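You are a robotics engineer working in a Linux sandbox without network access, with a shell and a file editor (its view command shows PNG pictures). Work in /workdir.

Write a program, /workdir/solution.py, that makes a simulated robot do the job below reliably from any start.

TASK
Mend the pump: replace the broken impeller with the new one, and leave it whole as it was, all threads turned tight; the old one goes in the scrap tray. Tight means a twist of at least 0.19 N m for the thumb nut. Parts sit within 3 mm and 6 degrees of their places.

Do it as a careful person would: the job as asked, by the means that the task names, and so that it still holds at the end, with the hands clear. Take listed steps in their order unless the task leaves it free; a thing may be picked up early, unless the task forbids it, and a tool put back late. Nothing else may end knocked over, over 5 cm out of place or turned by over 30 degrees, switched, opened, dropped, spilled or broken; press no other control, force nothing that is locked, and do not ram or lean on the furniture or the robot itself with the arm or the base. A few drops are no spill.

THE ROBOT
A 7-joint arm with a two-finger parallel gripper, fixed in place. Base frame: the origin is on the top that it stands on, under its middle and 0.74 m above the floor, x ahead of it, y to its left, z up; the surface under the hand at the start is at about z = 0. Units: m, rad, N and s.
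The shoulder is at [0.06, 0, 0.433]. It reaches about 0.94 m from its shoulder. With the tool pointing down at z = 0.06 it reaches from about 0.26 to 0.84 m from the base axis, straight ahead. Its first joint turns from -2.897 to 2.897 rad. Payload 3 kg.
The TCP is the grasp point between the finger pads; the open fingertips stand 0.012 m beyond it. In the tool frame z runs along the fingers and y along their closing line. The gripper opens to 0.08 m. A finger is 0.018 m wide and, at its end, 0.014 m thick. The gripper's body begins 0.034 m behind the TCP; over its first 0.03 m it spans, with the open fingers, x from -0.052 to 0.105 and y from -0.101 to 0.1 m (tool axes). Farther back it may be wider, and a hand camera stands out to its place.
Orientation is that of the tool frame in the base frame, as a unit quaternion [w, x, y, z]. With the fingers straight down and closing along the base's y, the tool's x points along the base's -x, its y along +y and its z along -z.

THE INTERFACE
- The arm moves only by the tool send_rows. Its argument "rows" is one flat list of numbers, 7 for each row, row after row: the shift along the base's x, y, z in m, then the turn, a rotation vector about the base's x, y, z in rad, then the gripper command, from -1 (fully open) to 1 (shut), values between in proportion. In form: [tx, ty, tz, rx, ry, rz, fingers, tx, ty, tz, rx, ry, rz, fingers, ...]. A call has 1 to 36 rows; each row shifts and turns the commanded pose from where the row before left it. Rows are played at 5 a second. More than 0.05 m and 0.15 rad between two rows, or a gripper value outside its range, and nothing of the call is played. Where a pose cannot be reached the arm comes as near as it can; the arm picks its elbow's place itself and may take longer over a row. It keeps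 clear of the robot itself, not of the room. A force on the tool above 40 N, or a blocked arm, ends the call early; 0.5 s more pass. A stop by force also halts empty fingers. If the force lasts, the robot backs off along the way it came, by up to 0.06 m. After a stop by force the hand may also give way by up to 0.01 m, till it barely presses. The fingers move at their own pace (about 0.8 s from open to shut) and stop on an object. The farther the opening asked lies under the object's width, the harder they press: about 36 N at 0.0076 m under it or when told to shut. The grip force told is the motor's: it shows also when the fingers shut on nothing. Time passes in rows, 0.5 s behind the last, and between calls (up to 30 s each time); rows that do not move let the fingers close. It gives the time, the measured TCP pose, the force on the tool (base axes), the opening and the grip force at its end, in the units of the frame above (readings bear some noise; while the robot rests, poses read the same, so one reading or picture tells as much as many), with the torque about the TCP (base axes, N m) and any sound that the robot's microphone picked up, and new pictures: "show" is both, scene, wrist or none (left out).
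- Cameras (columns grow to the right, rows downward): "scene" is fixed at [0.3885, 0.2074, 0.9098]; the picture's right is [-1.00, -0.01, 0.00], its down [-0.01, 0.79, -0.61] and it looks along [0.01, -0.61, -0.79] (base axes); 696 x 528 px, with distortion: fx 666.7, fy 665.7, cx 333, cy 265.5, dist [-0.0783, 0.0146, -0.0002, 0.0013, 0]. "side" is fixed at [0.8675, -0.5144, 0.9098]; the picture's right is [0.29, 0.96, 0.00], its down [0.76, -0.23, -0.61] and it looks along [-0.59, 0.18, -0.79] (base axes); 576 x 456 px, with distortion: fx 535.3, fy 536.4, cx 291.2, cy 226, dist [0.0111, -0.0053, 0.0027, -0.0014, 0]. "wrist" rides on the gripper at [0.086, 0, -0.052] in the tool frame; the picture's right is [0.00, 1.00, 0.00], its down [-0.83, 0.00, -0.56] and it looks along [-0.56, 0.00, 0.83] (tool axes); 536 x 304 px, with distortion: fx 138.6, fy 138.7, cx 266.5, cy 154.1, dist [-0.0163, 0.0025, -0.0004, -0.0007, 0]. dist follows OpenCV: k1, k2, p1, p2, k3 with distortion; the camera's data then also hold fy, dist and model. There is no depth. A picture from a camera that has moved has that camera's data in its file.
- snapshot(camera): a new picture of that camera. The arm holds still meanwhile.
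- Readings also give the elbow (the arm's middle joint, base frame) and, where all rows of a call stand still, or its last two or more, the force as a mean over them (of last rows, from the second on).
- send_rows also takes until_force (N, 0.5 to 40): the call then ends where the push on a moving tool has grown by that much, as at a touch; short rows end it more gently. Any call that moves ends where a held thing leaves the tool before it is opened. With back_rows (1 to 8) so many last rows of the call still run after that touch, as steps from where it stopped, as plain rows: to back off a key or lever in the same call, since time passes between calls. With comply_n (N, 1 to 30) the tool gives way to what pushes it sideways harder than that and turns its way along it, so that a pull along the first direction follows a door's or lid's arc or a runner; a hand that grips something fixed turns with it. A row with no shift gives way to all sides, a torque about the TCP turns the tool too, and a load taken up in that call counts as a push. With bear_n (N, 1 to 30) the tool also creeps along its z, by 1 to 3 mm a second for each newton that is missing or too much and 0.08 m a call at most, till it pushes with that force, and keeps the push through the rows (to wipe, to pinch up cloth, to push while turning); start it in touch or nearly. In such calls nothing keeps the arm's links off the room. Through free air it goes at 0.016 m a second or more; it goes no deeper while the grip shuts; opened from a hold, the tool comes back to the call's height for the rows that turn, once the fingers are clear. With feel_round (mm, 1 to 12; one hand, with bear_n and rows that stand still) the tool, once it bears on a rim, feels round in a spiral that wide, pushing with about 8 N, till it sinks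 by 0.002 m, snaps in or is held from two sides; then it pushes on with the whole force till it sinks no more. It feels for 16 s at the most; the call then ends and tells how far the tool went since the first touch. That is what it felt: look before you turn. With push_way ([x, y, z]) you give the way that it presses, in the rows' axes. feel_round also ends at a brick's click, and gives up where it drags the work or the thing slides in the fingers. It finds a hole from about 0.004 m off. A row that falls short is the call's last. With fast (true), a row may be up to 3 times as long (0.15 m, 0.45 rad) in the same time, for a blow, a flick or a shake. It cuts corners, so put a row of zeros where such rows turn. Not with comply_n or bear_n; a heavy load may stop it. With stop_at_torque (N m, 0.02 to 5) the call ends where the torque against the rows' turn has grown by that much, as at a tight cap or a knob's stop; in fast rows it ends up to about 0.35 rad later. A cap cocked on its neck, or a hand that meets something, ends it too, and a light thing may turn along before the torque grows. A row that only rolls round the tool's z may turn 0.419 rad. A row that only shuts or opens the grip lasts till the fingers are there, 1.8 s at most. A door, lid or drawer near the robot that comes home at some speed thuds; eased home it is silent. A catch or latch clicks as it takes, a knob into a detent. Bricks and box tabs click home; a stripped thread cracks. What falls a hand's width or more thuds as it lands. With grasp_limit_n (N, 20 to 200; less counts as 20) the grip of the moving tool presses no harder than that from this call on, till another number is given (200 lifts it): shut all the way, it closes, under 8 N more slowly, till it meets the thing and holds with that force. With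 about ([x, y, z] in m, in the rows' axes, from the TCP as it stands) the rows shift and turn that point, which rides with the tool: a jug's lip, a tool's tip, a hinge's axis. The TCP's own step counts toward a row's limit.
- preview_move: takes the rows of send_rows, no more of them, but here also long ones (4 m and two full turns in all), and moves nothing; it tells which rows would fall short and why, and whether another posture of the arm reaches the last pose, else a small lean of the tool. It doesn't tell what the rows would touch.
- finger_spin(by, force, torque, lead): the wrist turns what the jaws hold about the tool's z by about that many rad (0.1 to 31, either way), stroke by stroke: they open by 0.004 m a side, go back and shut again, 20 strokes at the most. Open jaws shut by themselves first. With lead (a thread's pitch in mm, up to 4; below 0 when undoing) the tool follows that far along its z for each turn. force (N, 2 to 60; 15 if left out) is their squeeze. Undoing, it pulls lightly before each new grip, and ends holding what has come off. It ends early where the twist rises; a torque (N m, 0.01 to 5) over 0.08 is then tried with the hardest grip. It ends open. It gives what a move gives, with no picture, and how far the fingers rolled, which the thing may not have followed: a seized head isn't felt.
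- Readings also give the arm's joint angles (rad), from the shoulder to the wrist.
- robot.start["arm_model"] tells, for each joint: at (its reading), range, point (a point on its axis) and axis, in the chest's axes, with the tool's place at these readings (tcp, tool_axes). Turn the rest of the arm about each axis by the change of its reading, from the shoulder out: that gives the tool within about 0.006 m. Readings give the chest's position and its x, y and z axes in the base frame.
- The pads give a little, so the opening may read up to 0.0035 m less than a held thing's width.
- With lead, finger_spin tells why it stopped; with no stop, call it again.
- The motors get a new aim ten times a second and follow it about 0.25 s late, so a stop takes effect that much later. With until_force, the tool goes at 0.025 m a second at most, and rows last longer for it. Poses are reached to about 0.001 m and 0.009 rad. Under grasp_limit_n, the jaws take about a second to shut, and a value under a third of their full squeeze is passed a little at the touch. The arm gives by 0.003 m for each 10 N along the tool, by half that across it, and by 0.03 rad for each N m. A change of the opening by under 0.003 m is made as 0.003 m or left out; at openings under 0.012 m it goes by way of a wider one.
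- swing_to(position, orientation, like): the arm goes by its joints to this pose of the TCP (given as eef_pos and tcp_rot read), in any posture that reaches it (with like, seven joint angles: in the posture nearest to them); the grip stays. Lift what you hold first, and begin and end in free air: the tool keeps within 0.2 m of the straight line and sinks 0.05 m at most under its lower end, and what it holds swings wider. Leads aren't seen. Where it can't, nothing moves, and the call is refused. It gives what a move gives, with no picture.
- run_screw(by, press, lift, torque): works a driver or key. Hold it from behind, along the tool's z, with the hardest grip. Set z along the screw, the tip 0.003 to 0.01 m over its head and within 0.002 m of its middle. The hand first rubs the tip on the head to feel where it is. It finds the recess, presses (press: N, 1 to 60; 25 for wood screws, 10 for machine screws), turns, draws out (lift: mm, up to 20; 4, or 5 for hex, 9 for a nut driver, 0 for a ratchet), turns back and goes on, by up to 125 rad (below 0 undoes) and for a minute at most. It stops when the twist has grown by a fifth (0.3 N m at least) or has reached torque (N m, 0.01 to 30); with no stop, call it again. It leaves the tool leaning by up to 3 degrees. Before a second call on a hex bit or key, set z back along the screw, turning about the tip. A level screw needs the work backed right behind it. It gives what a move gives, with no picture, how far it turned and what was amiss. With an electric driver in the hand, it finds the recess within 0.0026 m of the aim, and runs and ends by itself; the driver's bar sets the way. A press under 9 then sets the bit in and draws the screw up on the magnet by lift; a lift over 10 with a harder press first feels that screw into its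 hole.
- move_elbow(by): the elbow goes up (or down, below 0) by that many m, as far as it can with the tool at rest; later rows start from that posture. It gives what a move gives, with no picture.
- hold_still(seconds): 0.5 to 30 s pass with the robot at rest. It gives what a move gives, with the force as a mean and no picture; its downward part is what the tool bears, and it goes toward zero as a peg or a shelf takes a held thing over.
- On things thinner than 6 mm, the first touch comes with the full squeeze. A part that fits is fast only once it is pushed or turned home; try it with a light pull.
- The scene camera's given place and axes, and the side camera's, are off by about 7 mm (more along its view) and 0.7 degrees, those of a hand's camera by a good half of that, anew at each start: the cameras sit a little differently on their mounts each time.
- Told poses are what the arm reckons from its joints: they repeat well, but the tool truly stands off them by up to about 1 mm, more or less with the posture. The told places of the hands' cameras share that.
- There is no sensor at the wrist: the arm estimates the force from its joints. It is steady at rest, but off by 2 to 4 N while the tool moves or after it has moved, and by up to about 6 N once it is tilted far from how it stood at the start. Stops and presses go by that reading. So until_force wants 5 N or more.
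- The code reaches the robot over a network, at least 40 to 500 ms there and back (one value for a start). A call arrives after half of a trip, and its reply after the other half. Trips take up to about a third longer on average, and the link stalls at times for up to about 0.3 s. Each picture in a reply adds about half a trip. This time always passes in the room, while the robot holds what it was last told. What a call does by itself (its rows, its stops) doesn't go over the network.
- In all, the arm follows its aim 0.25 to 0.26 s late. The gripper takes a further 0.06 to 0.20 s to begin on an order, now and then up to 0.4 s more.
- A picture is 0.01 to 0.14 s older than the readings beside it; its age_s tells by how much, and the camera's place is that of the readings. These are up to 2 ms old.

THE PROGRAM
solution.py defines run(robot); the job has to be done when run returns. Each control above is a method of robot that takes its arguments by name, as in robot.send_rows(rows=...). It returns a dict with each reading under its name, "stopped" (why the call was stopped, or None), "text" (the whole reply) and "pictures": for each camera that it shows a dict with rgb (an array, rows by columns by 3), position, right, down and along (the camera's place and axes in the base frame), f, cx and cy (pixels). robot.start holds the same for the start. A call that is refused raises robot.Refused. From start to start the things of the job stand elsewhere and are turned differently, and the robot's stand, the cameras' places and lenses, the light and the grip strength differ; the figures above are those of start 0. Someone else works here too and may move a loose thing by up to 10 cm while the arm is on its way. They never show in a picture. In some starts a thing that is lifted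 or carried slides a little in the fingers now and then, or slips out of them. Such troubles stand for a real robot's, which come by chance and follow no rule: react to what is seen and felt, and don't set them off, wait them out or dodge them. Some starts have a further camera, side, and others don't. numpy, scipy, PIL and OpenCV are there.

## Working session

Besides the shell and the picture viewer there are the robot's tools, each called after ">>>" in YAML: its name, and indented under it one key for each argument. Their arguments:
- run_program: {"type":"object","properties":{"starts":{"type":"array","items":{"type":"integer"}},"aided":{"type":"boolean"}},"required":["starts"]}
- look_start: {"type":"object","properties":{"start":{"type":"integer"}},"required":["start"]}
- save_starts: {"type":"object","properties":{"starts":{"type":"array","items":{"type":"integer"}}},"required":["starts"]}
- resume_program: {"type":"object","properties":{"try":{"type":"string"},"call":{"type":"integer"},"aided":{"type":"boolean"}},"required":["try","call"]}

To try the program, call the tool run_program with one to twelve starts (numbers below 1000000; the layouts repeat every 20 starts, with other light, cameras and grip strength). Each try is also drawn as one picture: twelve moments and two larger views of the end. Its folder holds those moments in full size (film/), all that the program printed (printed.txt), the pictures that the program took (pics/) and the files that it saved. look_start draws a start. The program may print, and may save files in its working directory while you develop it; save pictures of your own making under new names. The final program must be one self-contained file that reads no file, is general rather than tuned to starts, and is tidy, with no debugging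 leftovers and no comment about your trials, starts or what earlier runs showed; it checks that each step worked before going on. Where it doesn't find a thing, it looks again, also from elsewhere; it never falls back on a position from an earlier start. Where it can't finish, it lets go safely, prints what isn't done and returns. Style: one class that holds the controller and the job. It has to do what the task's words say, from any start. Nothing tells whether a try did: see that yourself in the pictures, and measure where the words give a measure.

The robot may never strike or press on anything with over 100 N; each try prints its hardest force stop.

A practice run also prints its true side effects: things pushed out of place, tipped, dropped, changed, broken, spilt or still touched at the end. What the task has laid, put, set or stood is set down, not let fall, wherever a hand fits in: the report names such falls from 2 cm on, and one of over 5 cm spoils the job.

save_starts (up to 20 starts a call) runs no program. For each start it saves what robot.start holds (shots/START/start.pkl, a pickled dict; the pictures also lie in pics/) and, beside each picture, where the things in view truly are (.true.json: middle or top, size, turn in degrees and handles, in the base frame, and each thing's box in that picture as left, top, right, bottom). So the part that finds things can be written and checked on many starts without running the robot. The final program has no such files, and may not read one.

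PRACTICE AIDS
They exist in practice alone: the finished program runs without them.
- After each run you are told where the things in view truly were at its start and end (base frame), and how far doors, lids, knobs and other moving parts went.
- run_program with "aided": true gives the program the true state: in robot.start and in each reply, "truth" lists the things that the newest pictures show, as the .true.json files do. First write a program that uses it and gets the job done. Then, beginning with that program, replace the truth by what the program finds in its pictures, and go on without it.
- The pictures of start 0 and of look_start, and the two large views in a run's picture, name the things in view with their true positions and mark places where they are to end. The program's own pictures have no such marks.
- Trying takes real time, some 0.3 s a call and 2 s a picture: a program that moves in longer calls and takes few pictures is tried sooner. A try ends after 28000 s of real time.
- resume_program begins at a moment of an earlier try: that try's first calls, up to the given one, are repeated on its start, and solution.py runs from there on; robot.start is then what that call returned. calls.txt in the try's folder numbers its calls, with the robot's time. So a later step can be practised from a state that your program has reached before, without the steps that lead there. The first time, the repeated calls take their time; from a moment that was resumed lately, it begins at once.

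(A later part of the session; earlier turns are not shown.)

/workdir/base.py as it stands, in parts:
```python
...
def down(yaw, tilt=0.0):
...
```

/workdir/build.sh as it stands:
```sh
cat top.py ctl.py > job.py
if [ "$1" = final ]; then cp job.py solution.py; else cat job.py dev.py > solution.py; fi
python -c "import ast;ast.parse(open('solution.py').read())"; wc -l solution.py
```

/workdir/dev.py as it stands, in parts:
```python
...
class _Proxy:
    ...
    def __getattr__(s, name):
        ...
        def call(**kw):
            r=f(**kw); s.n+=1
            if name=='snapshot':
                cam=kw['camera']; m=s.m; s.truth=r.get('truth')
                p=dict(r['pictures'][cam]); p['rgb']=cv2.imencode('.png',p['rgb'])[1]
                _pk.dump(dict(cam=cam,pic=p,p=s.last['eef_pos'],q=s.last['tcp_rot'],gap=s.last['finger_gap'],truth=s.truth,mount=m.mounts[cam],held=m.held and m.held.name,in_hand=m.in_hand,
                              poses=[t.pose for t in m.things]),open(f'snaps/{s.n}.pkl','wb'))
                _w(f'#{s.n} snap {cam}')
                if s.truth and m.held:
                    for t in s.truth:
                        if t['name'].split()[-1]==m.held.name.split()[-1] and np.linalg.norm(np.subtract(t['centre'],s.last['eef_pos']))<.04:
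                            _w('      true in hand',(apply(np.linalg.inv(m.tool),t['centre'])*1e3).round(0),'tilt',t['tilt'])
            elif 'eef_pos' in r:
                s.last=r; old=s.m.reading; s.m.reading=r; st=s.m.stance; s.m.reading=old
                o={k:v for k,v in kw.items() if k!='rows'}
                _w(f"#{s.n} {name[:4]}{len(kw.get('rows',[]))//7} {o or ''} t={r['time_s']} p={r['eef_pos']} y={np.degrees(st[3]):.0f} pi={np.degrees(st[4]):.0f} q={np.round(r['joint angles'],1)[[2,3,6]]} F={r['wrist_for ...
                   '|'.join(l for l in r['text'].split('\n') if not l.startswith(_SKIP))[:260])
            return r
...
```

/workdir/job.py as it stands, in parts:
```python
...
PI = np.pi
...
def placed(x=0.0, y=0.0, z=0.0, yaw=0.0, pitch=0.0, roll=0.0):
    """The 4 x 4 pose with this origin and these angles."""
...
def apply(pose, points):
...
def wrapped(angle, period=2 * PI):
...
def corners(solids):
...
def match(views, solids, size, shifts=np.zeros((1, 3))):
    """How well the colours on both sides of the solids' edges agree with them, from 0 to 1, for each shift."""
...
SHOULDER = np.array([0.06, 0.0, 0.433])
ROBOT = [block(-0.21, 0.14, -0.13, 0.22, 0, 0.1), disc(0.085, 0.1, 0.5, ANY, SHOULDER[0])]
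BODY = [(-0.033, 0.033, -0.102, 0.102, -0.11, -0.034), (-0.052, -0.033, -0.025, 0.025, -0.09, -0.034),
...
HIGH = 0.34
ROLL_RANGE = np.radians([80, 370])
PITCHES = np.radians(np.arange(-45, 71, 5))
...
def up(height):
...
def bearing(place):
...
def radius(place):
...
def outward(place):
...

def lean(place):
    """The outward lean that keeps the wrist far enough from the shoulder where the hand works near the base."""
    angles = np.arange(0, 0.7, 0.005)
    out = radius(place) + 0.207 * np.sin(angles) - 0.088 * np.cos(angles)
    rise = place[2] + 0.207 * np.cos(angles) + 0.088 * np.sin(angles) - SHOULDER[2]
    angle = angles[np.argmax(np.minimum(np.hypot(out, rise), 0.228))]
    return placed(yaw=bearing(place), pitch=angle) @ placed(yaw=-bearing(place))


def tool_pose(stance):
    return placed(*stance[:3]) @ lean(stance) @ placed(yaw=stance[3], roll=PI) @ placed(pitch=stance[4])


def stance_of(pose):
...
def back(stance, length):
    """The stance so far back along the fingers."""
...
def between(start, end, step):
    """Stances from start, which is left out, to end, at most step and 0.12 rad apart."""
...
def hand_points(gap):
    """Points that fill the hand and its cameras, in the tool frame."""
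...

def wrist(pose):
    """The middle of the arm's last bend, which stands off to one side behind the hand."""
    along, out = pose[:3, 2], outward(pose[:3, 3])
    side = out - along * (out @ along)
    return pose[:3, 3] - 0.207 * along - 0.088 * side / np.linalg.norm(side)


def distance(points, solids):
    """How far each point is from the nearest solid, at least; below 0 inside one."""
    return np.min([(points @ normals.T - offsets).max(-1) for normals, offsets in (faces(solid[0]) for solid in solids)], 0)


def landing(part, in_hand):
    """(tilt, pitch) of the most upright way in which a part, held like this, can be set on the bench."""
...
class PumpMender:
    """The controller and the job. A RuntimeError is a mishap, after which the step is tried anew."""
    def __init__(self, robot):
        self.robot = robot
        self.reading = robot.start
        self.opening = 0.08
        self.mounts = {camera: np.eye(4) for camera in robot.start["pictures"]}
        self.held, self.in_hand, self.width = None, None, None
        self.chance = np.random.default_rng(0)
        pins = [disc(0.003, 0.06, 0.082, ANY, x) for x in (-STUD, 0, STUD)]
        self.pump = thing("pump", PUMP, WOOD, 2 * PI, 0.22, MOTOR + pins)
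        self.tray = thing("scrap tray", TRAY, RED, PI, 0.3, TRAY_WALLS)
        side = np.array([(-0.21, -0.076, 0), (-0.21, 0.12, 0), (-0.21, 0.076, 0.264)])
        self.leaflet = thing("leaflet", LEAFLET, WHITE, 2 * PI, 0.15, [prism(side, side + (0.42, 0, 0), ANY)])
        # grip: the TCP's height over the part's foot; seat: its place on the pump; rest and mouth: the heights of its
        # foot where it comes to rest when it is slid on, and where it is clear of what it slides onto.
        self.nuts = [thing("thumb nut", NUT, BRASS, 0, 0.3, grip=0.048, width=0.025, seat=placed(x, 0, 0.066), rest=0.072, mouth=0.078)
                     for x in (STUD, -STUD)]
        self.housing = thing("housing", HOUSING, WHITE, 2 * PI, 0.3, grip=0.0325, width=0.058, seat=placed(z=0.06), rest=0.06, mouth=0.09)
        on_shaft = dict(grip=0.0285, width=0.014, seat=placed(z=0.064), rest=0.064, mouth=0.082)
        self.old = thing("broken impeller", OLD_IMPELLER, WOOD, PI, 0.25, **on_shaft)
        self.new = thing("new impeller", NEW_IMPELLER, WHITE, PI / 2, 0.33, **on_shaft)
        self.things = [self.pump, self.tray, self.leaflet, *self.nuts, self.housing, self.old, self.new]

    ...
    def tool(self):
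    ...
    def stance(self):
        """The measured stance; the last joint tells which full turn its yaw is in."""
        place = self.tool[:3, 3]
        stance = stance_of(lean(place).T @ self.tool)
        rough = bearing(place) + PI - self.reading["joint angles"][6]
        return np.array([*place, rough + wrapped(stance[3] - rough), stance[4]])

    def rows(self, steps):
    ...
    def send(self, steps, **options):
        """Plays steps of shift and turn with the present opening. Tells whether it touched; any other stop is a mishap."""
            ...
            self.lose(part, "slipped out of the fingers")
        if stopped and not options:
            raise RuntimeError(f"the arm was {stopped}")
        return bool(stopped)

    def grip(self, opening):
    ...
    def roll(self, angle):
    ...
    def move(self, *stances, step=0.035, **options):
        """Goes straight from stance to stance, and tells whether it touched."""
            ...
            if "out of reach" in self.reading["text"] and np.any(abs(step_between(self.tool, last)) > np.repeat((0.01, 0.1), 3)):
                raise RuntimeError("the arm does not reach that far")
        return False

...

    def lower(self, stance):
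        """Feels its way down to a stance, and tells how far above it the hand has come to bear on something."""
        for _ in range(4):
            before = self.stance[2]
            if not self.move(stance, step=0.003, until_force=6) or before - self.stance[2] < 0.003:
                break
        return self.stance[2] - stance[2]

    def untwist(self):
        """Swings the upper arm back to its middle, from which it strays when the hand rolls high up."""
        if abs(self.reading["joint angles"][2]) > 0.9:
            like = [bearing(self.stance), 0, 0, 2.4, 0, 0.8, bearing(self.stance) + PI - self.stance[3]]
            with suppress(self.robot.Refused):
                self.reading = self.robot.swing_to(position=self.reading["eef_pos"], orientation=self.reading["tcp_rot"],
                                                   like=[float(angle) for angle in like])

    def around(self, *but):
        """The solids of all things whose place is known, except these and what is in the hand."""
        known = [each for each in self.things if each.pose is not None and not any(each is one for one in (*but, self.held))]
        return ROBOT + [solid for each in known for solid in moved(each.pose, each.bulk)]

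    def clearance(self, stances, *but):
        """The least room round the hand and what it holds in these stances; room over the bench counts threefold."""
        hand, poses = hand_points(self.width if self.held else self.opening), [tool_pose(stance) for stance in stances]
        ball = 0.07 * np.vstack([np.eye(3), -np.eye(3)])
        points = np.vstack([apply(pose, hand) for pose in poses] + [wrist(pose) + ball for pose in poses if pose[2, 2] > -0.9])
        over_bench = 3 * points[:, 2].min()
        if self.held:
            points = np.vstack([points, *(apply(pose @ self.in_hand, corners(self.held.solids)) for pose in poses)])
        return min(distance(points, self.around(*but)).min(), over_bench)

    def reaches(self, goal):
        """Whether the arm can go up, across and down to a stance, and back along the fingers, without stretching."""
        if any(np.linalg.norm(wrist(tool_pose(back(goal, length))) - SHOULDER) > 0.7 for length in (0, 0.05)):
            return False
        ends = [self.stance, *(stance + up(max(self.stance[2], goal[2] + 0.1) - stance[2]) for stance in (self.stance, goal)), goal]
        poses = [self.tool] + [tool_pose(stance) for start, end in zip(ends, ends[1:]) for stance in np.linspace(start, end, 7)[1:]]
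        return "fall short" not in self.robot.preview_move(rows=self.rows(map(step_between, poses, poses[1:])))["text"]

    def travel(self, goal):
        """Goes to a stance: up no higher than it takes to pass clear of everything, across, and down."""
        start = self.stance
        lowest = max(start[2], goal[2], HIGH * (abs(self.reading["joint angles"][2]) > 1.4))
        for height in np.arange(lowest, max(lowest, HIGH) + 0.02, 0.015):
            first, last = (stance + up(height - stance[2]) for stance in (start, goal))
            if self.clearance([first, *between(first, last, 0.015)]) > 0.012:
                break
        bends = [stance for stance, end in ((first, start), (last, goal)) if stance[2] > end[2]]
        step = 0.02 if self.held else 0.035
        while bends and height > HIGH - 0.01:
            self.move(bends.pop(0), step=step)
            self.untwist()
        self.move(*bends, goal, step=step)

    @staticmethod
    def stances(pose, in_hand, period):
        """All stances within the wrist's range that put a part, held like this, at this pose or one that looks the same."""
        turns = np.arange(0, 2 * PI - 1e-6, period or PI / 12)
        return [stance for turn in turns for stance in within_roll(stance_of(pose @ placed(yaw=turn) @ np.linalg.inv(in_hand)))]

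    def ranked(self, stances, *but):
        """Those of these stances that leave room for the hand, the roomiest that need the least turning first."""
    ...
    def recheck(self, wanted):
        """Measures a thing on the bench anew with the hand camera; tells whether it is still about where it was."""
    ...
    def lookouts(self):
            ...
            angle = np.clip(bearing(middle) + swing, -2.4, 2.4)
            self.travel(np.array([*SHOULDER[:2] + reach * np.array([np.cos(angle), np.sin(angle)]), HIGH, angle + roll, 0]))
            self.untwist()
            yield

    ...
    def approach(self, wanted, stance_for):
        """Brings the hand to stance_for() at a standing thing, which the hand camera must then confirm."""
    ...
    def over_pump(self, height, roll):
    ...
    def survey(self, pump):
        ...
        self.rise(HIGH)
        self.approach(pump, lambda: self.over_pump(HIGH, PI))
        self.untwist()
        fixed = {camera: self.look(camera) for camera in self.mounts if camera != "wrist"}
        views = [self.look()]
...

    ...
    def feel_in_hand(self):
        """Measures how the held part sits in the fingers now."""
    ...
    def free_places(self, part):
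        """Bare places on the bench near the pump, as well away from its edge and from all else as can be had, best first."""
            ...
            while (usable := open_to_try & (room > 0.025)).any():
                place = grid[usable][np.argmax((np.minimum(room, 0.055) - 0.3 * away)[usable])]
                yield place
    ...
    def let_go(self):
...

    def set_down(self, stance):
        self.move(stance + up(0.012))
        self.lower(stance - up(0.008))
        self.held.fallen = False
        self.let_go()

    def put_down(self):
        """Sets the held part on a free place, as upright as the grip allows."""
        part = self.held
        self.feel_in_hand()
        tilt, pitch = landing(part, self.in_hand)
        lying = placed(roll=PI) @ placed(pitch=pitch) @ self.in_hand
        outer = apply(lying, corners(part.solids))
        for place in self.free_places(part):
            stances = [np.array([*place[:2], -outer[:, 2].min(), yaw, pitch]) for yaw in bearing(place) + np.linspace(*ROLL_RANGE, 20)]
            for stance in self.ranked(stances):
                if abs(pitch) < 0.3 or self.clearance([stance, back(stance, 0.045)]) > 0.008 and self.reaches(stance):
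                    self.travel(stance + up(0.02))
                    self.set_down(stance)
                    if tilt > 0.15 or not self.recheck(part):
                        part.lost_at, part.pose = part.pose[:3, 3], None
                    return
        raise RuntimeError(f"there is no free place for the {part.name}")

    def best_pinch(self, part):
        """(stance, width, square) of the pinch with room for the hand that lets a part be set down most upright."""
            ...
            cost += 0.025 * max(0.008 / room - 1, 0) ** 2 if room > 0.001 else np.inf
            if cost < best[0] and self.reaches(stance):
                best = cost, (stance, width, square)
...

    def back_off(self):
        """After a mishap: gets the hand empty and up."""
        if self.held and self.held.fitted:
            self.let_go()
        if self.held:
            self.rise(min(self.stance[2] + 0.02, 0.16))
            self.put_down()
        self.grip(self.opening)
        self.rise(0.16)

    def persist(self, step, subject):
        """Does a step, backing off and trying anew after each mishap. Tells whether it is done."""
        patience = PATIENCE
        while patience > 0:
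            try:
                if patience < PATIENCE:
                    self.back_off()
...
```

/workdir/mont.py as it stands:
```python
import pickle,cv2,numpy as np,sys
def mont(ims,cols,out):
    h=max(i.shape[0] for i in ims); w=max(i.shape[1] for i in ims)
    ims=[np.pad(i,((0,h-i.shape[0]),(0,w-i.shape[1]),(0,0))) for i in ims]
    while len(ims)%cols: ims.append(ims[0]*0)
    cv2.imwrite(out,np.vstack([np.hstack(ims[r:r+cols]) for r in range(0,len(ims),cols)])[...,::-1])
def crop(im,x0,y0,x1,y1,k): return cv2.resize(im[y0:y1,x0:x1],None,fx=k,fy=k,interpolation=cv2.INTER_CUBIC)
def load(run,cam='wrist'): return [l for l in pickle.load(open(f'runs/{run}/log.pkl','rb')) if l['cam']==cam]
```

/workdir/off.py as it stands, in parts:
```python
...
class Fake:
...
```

```bash
cd /workdir; cp ctl.py ctl_v3.py; cp top.py top_v3.py
python - <<'E'
s=open('ctl.py').read()
def rep(a,b,n=1):
    global s
    assert s.count(a)==n,(s.count(a),a)
    s=s.replace(a,b)
def cut(a,b,new):
    global s
    i=s.index(a); j=s.index(b,i)
    s=s[:i]+new+s[j:]
rep("ROBOT = [","UPPER_ARM, FOREARM, GIRTH = 0.327, 0.393, 0.06\nROBOT = [")
cut('def lean(place):','def tool_pose','''def flat_arm(out, rise):
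    """(slack, forearm's slope) of the arm when it lies in one plane with the hand.

    The TCP is so far from the shoulder across the fingers and back along them. Below a slack of 0 a joint nears its stop.
    """
    out, rise = out - 0.088, rise + 0.207
    span = np.hypot(out, rise)
    slope = np.arctan2(rise, out) - np.arccos(np.clip((span ** 2 + FOREARM ** 2 - UPPER_ARM ** 2) / (2 * span * FOREARM), -1, 1))
    return np.minimum(np.minimum(span - 0.228, 0.7 - span), 0.3 * (slope + 1.78)), slope


def lean(place):
    """The least lean, to or from the base, that the hand needs where it works very near to the base or very far from it."""
    angles = np.r_[0:0.7:0.005, 0:-0.4:-0.005]
    line = complex(radius(place), place[2] - SHOULDER[2]) * np.exp(1j * angles)
    angle = angles[np.argmax(np.minimum(flat_arm(line.real, line.imag)[0], 0))]
    return placed(yaw=bearing(place), pitch=angle) @ placed(yaw=-bearing(place))


def arm_at(pose):
    """Whether the arm holds the tool like this with ease, and points along both flanks of its forearm."""
    along, line = pose[:3, 2], pose[:3, 3] - SHOULDER
    flank = np.cross(along, line) / np.linalg.norm(np.cross(along, line))
    out = np.cross(flank, along)
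    slack, slope = flat_arm(line @ out, -line @ along)
    wrist, way = pose[:3, 3] - 0.207 * along - 0.088 * out, np.sin(slope) * along - np.cos(slope) * out
    points = [wrist + length * way + side * flank for length in (0, 0.1, 0.2) for side in (-0.07, 0.07)]
    return slack > -0.002 and abs(flank[2]) < 0.5 and out @ outward(pose[:3, 3]) > 0, points


''')
cut('def wrist(pose):','def distance','''def reachable(stance):
    return all(arm_at(tool_pose(each))[0] for each in (stance, back(stance, 0.05), back(stance, 0.05) + up(0.05)))


''')
rep('''        side = np.array([(-0.21, -0.076, 0), (-0.21, 0.12, 0), (-0.21, 0.076, 0.264)])''',
    '''        side = np.array([(-0.21, -0.076, 0), (-0.21, 0.12, 0), (-0.21, 0.08, 0.264), (-0.21, 0.074, 0.264)])''')
rep('''        self.opening = 0.08
        self.mounts''','''        self.opening, self.fell_short = 0.08, False
        self.mounts''')
rep('''        """The measured stance; the last joint tells which full turn its yaw is in."""
        place = self.tool[:3, 3]
        stance = stance_of(lean(place).T @ self.tool)
        rough = bearing(place) + PI - self.reading["joint angles"][6]
        return np.array([*place, rough + wrapped(stance[3] - rough), stance[4]])
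''','''        """The measured stance; the wrist's joints tell which full turn its yaw is in."""
        place, (twist, bend, roll) = self.tool[:3, 3], self.reading["joint angles"][4:]
        stance = stance_of(lean(place).T @ self.tool)
        rough = bearing(place) + PI - roll - 0.5 * twist * np.cos(bend)
        return np.array([*place, rough + wrapped(stance[3] - rough), stance[4]])

    @property
    def twist(self):
        """How far the upper arm or the forearm has strayed from its middle, as they do when the hand rolls or leans."""
        return np.abs(self.reading["joint angles"])[[2, 4]].max()
''')
rep('''        if stopped and not options:''','''        if stopped and (not options or "blocked" in stopped):''')
rep('''                raise RuntimeError("the arm does not reach that far")''','''                self.fell_short = True
                raise RuntimeError("the arm does not reach that far")''')
cut('    def lower(self, stance):','    def around','''    def lower(self, stance):
        """Feels its way down to a stance, and tells how far above it the hand has come to bear on something."""
        for _ in range(4):
            before = self.stance[2]
            if self.move(stance, step=0.003, until_force=6):
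                if before - self.stance[2] < 0.003:
                    break
            elif self.stance[2] > stance[2] + 0.003:
                self.reading = self.robot.move_elbow(by=0.3)
            else:
                break
        return self.stance[2] - stance[2]

    def swing_up(self):
        """Swings the arm into its usual posture, with the hand upright and high above where it is."""
        way = bearing(self.stance)
        yaw = np.clip(self.stance[3], *way + ROLL_RANGE)
        pose = tool_pose(np.array([*self.stance[:2], HIGH, yaw, 0]))
        turn = np.roll(Rotation.from_matrix(pose[:3, :3]).as_quat(), 1)
        with suppress(self.robot.Refused):
            self.reading = self.robot.swing_to(position=pose[:3, 3].tolist(), orientation=turn.tolist(),
                                               like=np.array([way, 0, 0, 2.4, 0, 0.8, way + PI - yaw]).tolist())

    def untwist(self):
        if self.twist > 0.9 and self.stance[2] > HIGH - 0.02:
            self.swing_up()
        elif self.twist > 0.9:
            self.reading = self.robot.move_elbow(by=0.3)

''')
cut('    def clearance(self, stances','    @staticmethod\n    def stances','''    def clearance(self, stances, *but):
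        """The least room round the forearm, the hand and what it holds in these stances; room over the bench counts threefold."""
        hand, poses = hand_points(self.width if self.held else self.opening), [tool_pose(stance) for stance in stances]
        points, forearm = np.vstack([apply(pose, hand) for pose in poses]), np.vstack([arm_at(pose)[1] for pose in poses])
        over_bench, others = 3 * min(points[:, 2].min(), forearm[:, 2].min() - GIRTH), self.around(*but)
        if self.held:
            points = np.vstack([points, *(apply(pose @ self.in_hand, corners(self.held.solids)) for pose in poses)])
        return min(distance(points, others).min(), distance(forearm, others).min() - GIRTH, over_bench)

    def way_up(self, stance):
        """The stances that lead from this one up to where there is room for it, and to an upright hand."""
        for height in np.arange(0, 0.2, 0.015):
            leaning, upright = stance + up(height), stance * (1, 1, 1, 1, 0) + up(height)
            if self.clearance([leaning, *between(leaning, upright, 0.015)]) > 0.012:
                break
        return [leaning, upright]

    def travel(self, goal):
        """Goes to a stance with the hand upright: up no higher than it takes to pass clear of everything, across, and down."""
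        step = 0.02 if self.held else 0.035
        if abs(self.stance[4]) > 0.15:
            self.move(*self.way_up(self.stance), step=step)
        self.untwist()
        end, *way_in = [*self.way_up(goal)[::-1], goal] if abs(goal[4]) > 0.15 else [goal]
        start = self.stance
        lowest = max(start[2], end[2], HIGH * (self.twist > 1.4))
        for height in np.arange(lowest, max(lowest, HIGH) + 0.02, 0.015):
            first, last = (stance + up(height - stance[2]) for stance in (start, end))
            if self.clearance([first, *between(first, last, 0.015)]) > 0.012:
                break
        bends = [bend for bend, below in ((first, start), (last, end)) if bend[2] > below[2]]
        while bends and height > HIGH - 0.01:
            self.move(bends.pop(0), step=step)
            self.untwist()
        self.move(*bends, end, step=step)
        self.untwist()
        self.move(*way_in, step=step)

''')
rep('''            self.travel(np.array([*SHOULDER[:2] + reach * np.array([np.cos(angle), np.sin(angle)]), HIGH, angle + roll, 0]))
            self.untwist()
''','''            self.travel(np.array([*SHOULDER[:2] + reach * np.array([np.cos(angle), np.sin(angle)]), HIGH, angle + roll, 0]))
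''')
rep('''        self.approach(pump, lambda: self.over_pump(HIGH, PI))
        self.untwist()
''','''        self.approach(pump, lambda: self.over_pump(HIGH, PI))
''')
rep('''(np.minimum(room, 0.055) - 0.3 * away)[usable]''','''(np.minimum(room, 0.055) - 0.3 * (away + np.maximum(radius(grid), 0.58)))[usable]''')
cut('    def set_down(self, stance):','    def best_pinch','''    def set_down(self, stance):
        self.move(stance + up(0.012))
        self.lower(stance - up(0.008))
        self.held.fallen = False
        self.let_go()

    def put_down(self):
        """Sets the held part on a free place, as upright as the grip and the arm allow."""
        part = self.held
        self.feel_in_hand()
        tilt, best = landing(part, self.in_hand)
        for pitch in (best, 0.0):
            lowest = apply(placed(roll=PI) @ placed(pitch=pitch) @ self.in_hand, corners(part.solids))[:, 2].min()
            for place in self.free_places(part):
                stances = [np.array([*place[:2], -lowest, yaw, pitch]) for yaw in bearing(place) + np.linspace(*ROLL_RANGE, 20)]
                for stance in self.ranked(list(filter(reachable, stances))):
                    if abs(pitch) < 0.3 or self.clearance([stance, back(stance, 0.045)]) > 0.008:
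                        self.travel(stance + up(0.02))
                        self.set_down(stance)
                        if tilt > 0.15 or not self.recheck(part):
                            part.lost_at, part.pose = part.pose[:3, 3], None
                        return
        raise RuntimeError(f"there is no free place for the {part.name}")

''')
rep('''            if cost < best[0] and self.reaches(stance):''','''            if cost < best[0] and reachable(stance):''')
cut('    def back_off(self):','    def persist','''    def back_off(self):
        """After a mishap: gets the hand empty and up, and the arm out of a posture in which it has fallen short."""
        if self.held and self.held.fitted:
            self.let_go()
        if self.fell_short:
            with suppress(RuntimeError):
                self.rise(HIGH)
            self.swing_up()
            self.fell_short = False
        if self.held:
            self.rise(min(self.stance[2] + 0.02, 0.16))
            self.put_down()
        self.grip(self.opening)
        self.rise(0.16)

''')
open('ctl.py','w').write(s)
d=open('dev.py').read()
d=d.replace("np.round(r['joint angles'],1)[[2,3,6]]","np.round(r['joint angles'],1)[2:]")
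open('dev.py','w').write(d)
E
sh build.sh; cat t10.py; python - <<'E'
from job import *
import time
for r in (.2,.215,.244,.28,.3,.45,.75,.78,.8,.83):
    print(r,[round(np.degrees(np.arcsin(lean(np.array([.06+r,0,z]))[0,2]))) for z in (.02,.033,.07,.11,.2,.34)])
for r in (.3,.35,.45,.55,.65,.75):
    print(r,{a:[int(np.degrees(p).round()) for p in PITCHES[[reachable(np.array([.06+r,0,.02,np.radians(a),p])) for p in PITCHES]]][::-1][::1][0:1]+[int(np.degrees(p).round()) for p in PITCHES[[reachable(np.array([.06+r,0,.02,np.radians(a),p])) for p in PITCHES]]][:1] for a in (90,135,180,360)})
print(np.round(arm_at(tool_pose(np.array([.0918,-.4624,.3467,PI,0])))[1],3))
E
```

```text
1293 solution.py
from drops import *
import time, os
from multiprocessing import Pool
cv2.setNumThreads(1)
def setup(d):
    S=[snap(d['run'],n) for n in d['far']]; m=mender(S[0])
    part=next(t for t in m.things if t.name==d['name'] and t.pose is None)
    # earlier dropped parts have only rough poses in this log: give them their fitted ones if known
    for e in D:
        if e['run']==d['run'] and e['call']<d['call'] and os.path.exists(f"v/pose_{e['run']}_{e['call']}.npy"):
            t=min((t for t in m.things if t.name==e['name'] and t.pose is not None),key=lambda t:np.linalg.norm(t.pose[:2,3]-e['t']['centre'][:2]))
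            t.pose=np.load(f"v/pose_{e['run']}_{e['call']}.npy")
    return S,m,part
def one(i):
    d=D[i]; S,m,part=setup(d); t0=time.process_time(); others=m.around(part); c=np.array(d['t']['centre'])
    V=[against(view(s),others) for s in S[1:2]+S[3:]]
    far=clumps(V,part.solids,part.material,m.pump.pose[:3,3],.45)
    f=' '.join(f"{sc:.2f}{'*' if np.linalg.norm(p-c)<.03 else ''}" for sc,p in far[:4]); t1=time.process_time()
    N=[against(view(snap(d['run'],n)),others) for n in d['near']]
    near=clumps(N,part.solids,part.material,c,.05)
    if not near: return f"{i} {d['msg']} far {f} NO NEAR",None
    sc,pose=tumbled(N,part.solids,part.material,part.period,near[0][1],others)
    pts=corners(part.solids); mid=apply(pose,(pts.max(0)+pts.min(0))/2)
    np.save(f"v/pose_{d['run']}_{d['call']}.npy",pose)
    im=np.vstack([cv2.resize(draw(v,moved(pose,part.solids)),(240,120),interpolation=cv2.INTER_AREA) for v in N[:2]]); cv2.putText(im,str(i),(2,14),0,.5,(255,255,0),1)
    return f"{i} {d['msg'][:40]:40} far {f:24} near {near[0][0]:.2f} sc {sc:.2f} tilt {np.degrees(np.arccos(pose[2,2])):.0f} err {((mid-c)*1e3).round().astype(int)} low {apply(pose,pts)[:,2].min()*1e3:.0f} t {t1-t0:.0f}+{time.process_time()-t1:.0f}",im
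D=drops()
if __name__=='__main__':
    idx=[int(a) for a in sys.argv[1:]] or range(len(D))
    with Pool(os.cpu_count()) as p: R=p.map(one,idx,1)
    for r in R: print(r[0])
    ims=[r[1] for r in R if r[1] is not None]
    mont(ims[:30],6,'v/a.png')
    if ims[30:]: mont(ims[30:],6,'v/b.png')
0.2 [8, 7, 18, 25, 30, 20]
0.215 [7, 6, 14, 21, 26, 16]
0.244 [4, 3, 4, 13, 19, 9]
0.28 [0, 0, 0, 2, 10, 1]
0.3 [0, 0, 0, 0, 4, 0]
0.45 [0, 0, 0, 0, 0, 0]
0.75 [0, 0, 0, 0, 0, 0]
0.78 [-8, -7, -3, -1, 0, -1]
0.8 [-16, -14, -10, -7, -4, -6]
0.83 [-23, -23, -23, -18, -13, -14]
0.3 {90: [35, -35], 135: [70, 0], 180: [70, 0], 360: [0, -45]}
0.35 {90: [35, -35], 135: [70, -10], 180: [70, -5], 360: [5, -45]}
0.45 {90: [30, -30], 135: [60, -30], 180: [65, -15], 360: [15, -45]}
0.55 {90: [30, -30], 135: [55, -30], 180: [45, -20], 360: [20, -45]}
0.65 {90: [30, -30], 135: [30, -30], 180: [25, -30], 360: [30, -25]}
0.75 {90: [20, -20], 135: [0, -30], 180: [0, -40], 360: [40, 0]}
[[ 0.156 -0.37   0.554]
 [ 0.016 -0.379  0.554]
 [ 0.15  -0.285  0.606]
 [ 0.01  -0.294  0.606]
 [ 0.144 -0.199  0.657]
 [ 0.004 -0.209  0.657]]
```

```bash
cd /workdir; cat > t13.py <<'E'
# offline best_pinch on the set_right states of a run
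from off import *
import glob, time, re
from multiprocessing import Pool
cv2.setNumThreads(1)
def load(f):
    st=pickle.load(open(f,'rb'))
    m=PumpMender(Fake(dict(p=[.4,0,.2],q=[0,0,1,0],gap=.08)))
    for t,o in zip(m.things,st['things']): t.pose,t.fitted=o.pose,o.fitted
    PumpMender.stance=property(lambda s: np.array([.4,0,.2,3.5,0]))
    return m
def describe(m,part):
    t0=time.process_time(); head=f"{part.name[:8]:8} r={radius(part.pose[:3,3]):.2f} tilt {np.degrees(np.arccos(part.pose[2,2])):3.0f}"
    pose=part.pose
    try: stance,width,sq=m.best_pinch(part)
    except RuntimeError as e: return head+' NO PLAN'
    m.opening=min(width+.014,.08); c=m.clearance([back(stance,l) for l in (0,.02,.05)],part)
    tilt,pitch=landing(part,np.linalg.inv(tool_pose(stance))@part.pose); h=apply(np.linalg.inv(part.pose),stance[:3])
    return head+f" {'' if sq else 'ROUGH'} pick {np.degrees(stance[4]):.0f} roll {np.degrees(stance[3]-bearing(stance)):.0f} z={stance[2]*1e3:.0f} h={h[2]*1e3:.0f} w={width*1e3:.0f} c={c*1e3:.0f} -> {np.degrees(pitch):.0f} tilt {np.degrees(tilt):.0f}  t {time.process_time()-t0:.0f}"
def cases(run):
    out=[]
    for f in sorted(glob.glob(f'runs/{run}*/log.txt')):
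        n=0; k=0
        for l in open(f):
            mm=re.match(r'#(\d+)',l)
            if mm: n=int(mm[1])
            if l.startswith('> set_right'): out.append((f[:-7],n,l[12:].strip()))
            if 'no room for the fingers' in l: break
    return out
def one(c):
    import os
    n=c[1]
    while not os.path.exists(f'{c[0]}snaps/state{n}.pkl'): n+=1
    m=load(f'{c[0]}snaps/state{n}.pkl')
    parts=[t for t in m.things if t.name==c[2] and t.pose is not None and not t.fitted]
    if not parts: return None
    part=min(parts,key=lambda t:t.pose[2,2])
    return f'{c[0][5:-1]}/{n} '+describe(m,part)
if __name__=='__main__':
    with Pool(2) as p:
        for r in p.imap(one,sum((cases(a) for a in sys.argv[1:]),[])):
            if r: print(r,flush=True)
E
timeout 560 python t13.py 022_start4 022_start52 022_start56
```

```text
022_start43/87 thumb nu r=0.56 tilt  83  pick -25 roll 206 z=18 h=30 w=25 c=9 -> 58 tilt 0  t 3
022_start43/268 thumb nu r=0.68 tilt   0  pick 0 roll 80 z=32 h=32 w=25 c=34 -> 0 tilt 0  t 5
022_start47/88 thumb nu r=0.44 tilt  82  pick 45 roll 235 z=17 h=42 w=25 c=6 -> -37 tilt 0  t 4
022_start47/112 thumb nu r=0.43 tilt  82 NO PLAN
022_start47/139 thumb nu r=0.42 tilt  83  pick -15 roll 307 z=19 h=39 w=25 c=6 -> 68 tilt 0  t 4
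022_start47/248 housing  r=0.55 tilt 127  pick -15 roll 219 z=53 h=-3 w=58 c=11 -> -45 tilt 97  t 5
022_start47/282 housing  r=0.58 tilt 127  pick 10 roll 336 z=53 h=-2 w=58 c=57 -> 70 tilt 67  t 5
022_start47/314 housing  r=0.54 tilt 127  pick 10 roll 151 z=53 h=-2 w=58 c=38 -> 70 tilt 67  t 5
022_start47/338 housing  r=0.49 tilt 127  pick 10 roll 263 z=54 h=-2 w=58 c=28 -> 70 tilt 67  t 5
022_start47/371 housing  r=0.60 tilt 127  pick 10 roll 277 z=54 h=-2 w=58 c=27 -> 70 tilt 67  t 5
022_start47/398 housing  r=0.56 tilt 127  pick 10 roll 301 z=53 h=-2 w=58 c=33 -> 70 tilt 67  t 5
022_start48/88 thumb nu r=0.40 tilt  84  pick -15 roll 228 z=18 h=39 w=25 c=14 -> 69 tilt 0  t 3
022_start48/168 thumb nu r=0.69 tilt  83  pick -25 roll 297 z=17 h=30 w=25 c=6 -> 58 tilt 0  t 4
022_start48/241 broken i r=0.35 tilt   0  pick 0 roll 181 z=22 h=18 w=14 c=6 -> -0 tilt 0  t 3
022_start49/88 thumb nu r=0.57 tilt  83  pick -25 roll 345 z=18 h=30 w=25 c=8 -> 58 tilt 0  t 4
022_start49/168 thumb nu r=0.62 tilt  82  pick 35 roll 244 z=19 h=51 w=25 c=12 -> -40 tilt 7  t 4
022_start52/87 thumb nu r=0.48 tilt  84  pick -15 roll 204 z=19 h=44 w=25 c=15 -> 69 tilt 0  t 4
022_start52/92 thumb nu r=0.48 tilt  84  pick -15 roll 204 z=19 h=44 w=25 c=15 -> 69 tilt 0  t 4
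022_start52/173 thumb nu r=0.49 tilt  84  pick 15 roll 162 z=15 h=9 w=16 c=3 -> -10 tilt 59  t 10
022_start52/200 thumb nu r=0.40 tilt  83  pick 15 roll 219 z=18 h=34 w=25 c=10 -> -35 tilt 33  t 6
022_start52/228 thumb nu r=0.73 tilt  83  pick -25 roll 280 z=19 h=50 w=25 c=4 -> 58 tilt 0  t 6
022_start56/205 housing  r=0.45 tilt  90  pick 35 roll 103 z=35 h=55 w=29 c=4 -> -45 tilt 10  t 5
022_start56/285 thumb nu r=0.44 tilt  84  pick 35 roll 255 z=18 h=46 w=25 c=10 -> -40 tilt 9  t 5
022_start56/324 thumb nu r=0.45 tilt  83  pick 5 roll 325 z=16 h=12 w=16 c=4 -> 45 tilt 43  t 9
022_start56/352 thumb nu r=0.49 tilt  84  pick -15 roll 216 z=18 h=34 w=25 c=5 -> 60 tilt 9  t 5
022_start56/401 thumb nu r=0.47 tilt  82  pick -25 roll 112 z=18 h=35 w=25 c=4 -> 57 tilt 0  t 4
022_start56/419 thumb nu r=0.47 tilt  83  pick -25 roll 111 z=17 h=30 w=25 c=8 -> 58 tilt 0  t 4
```

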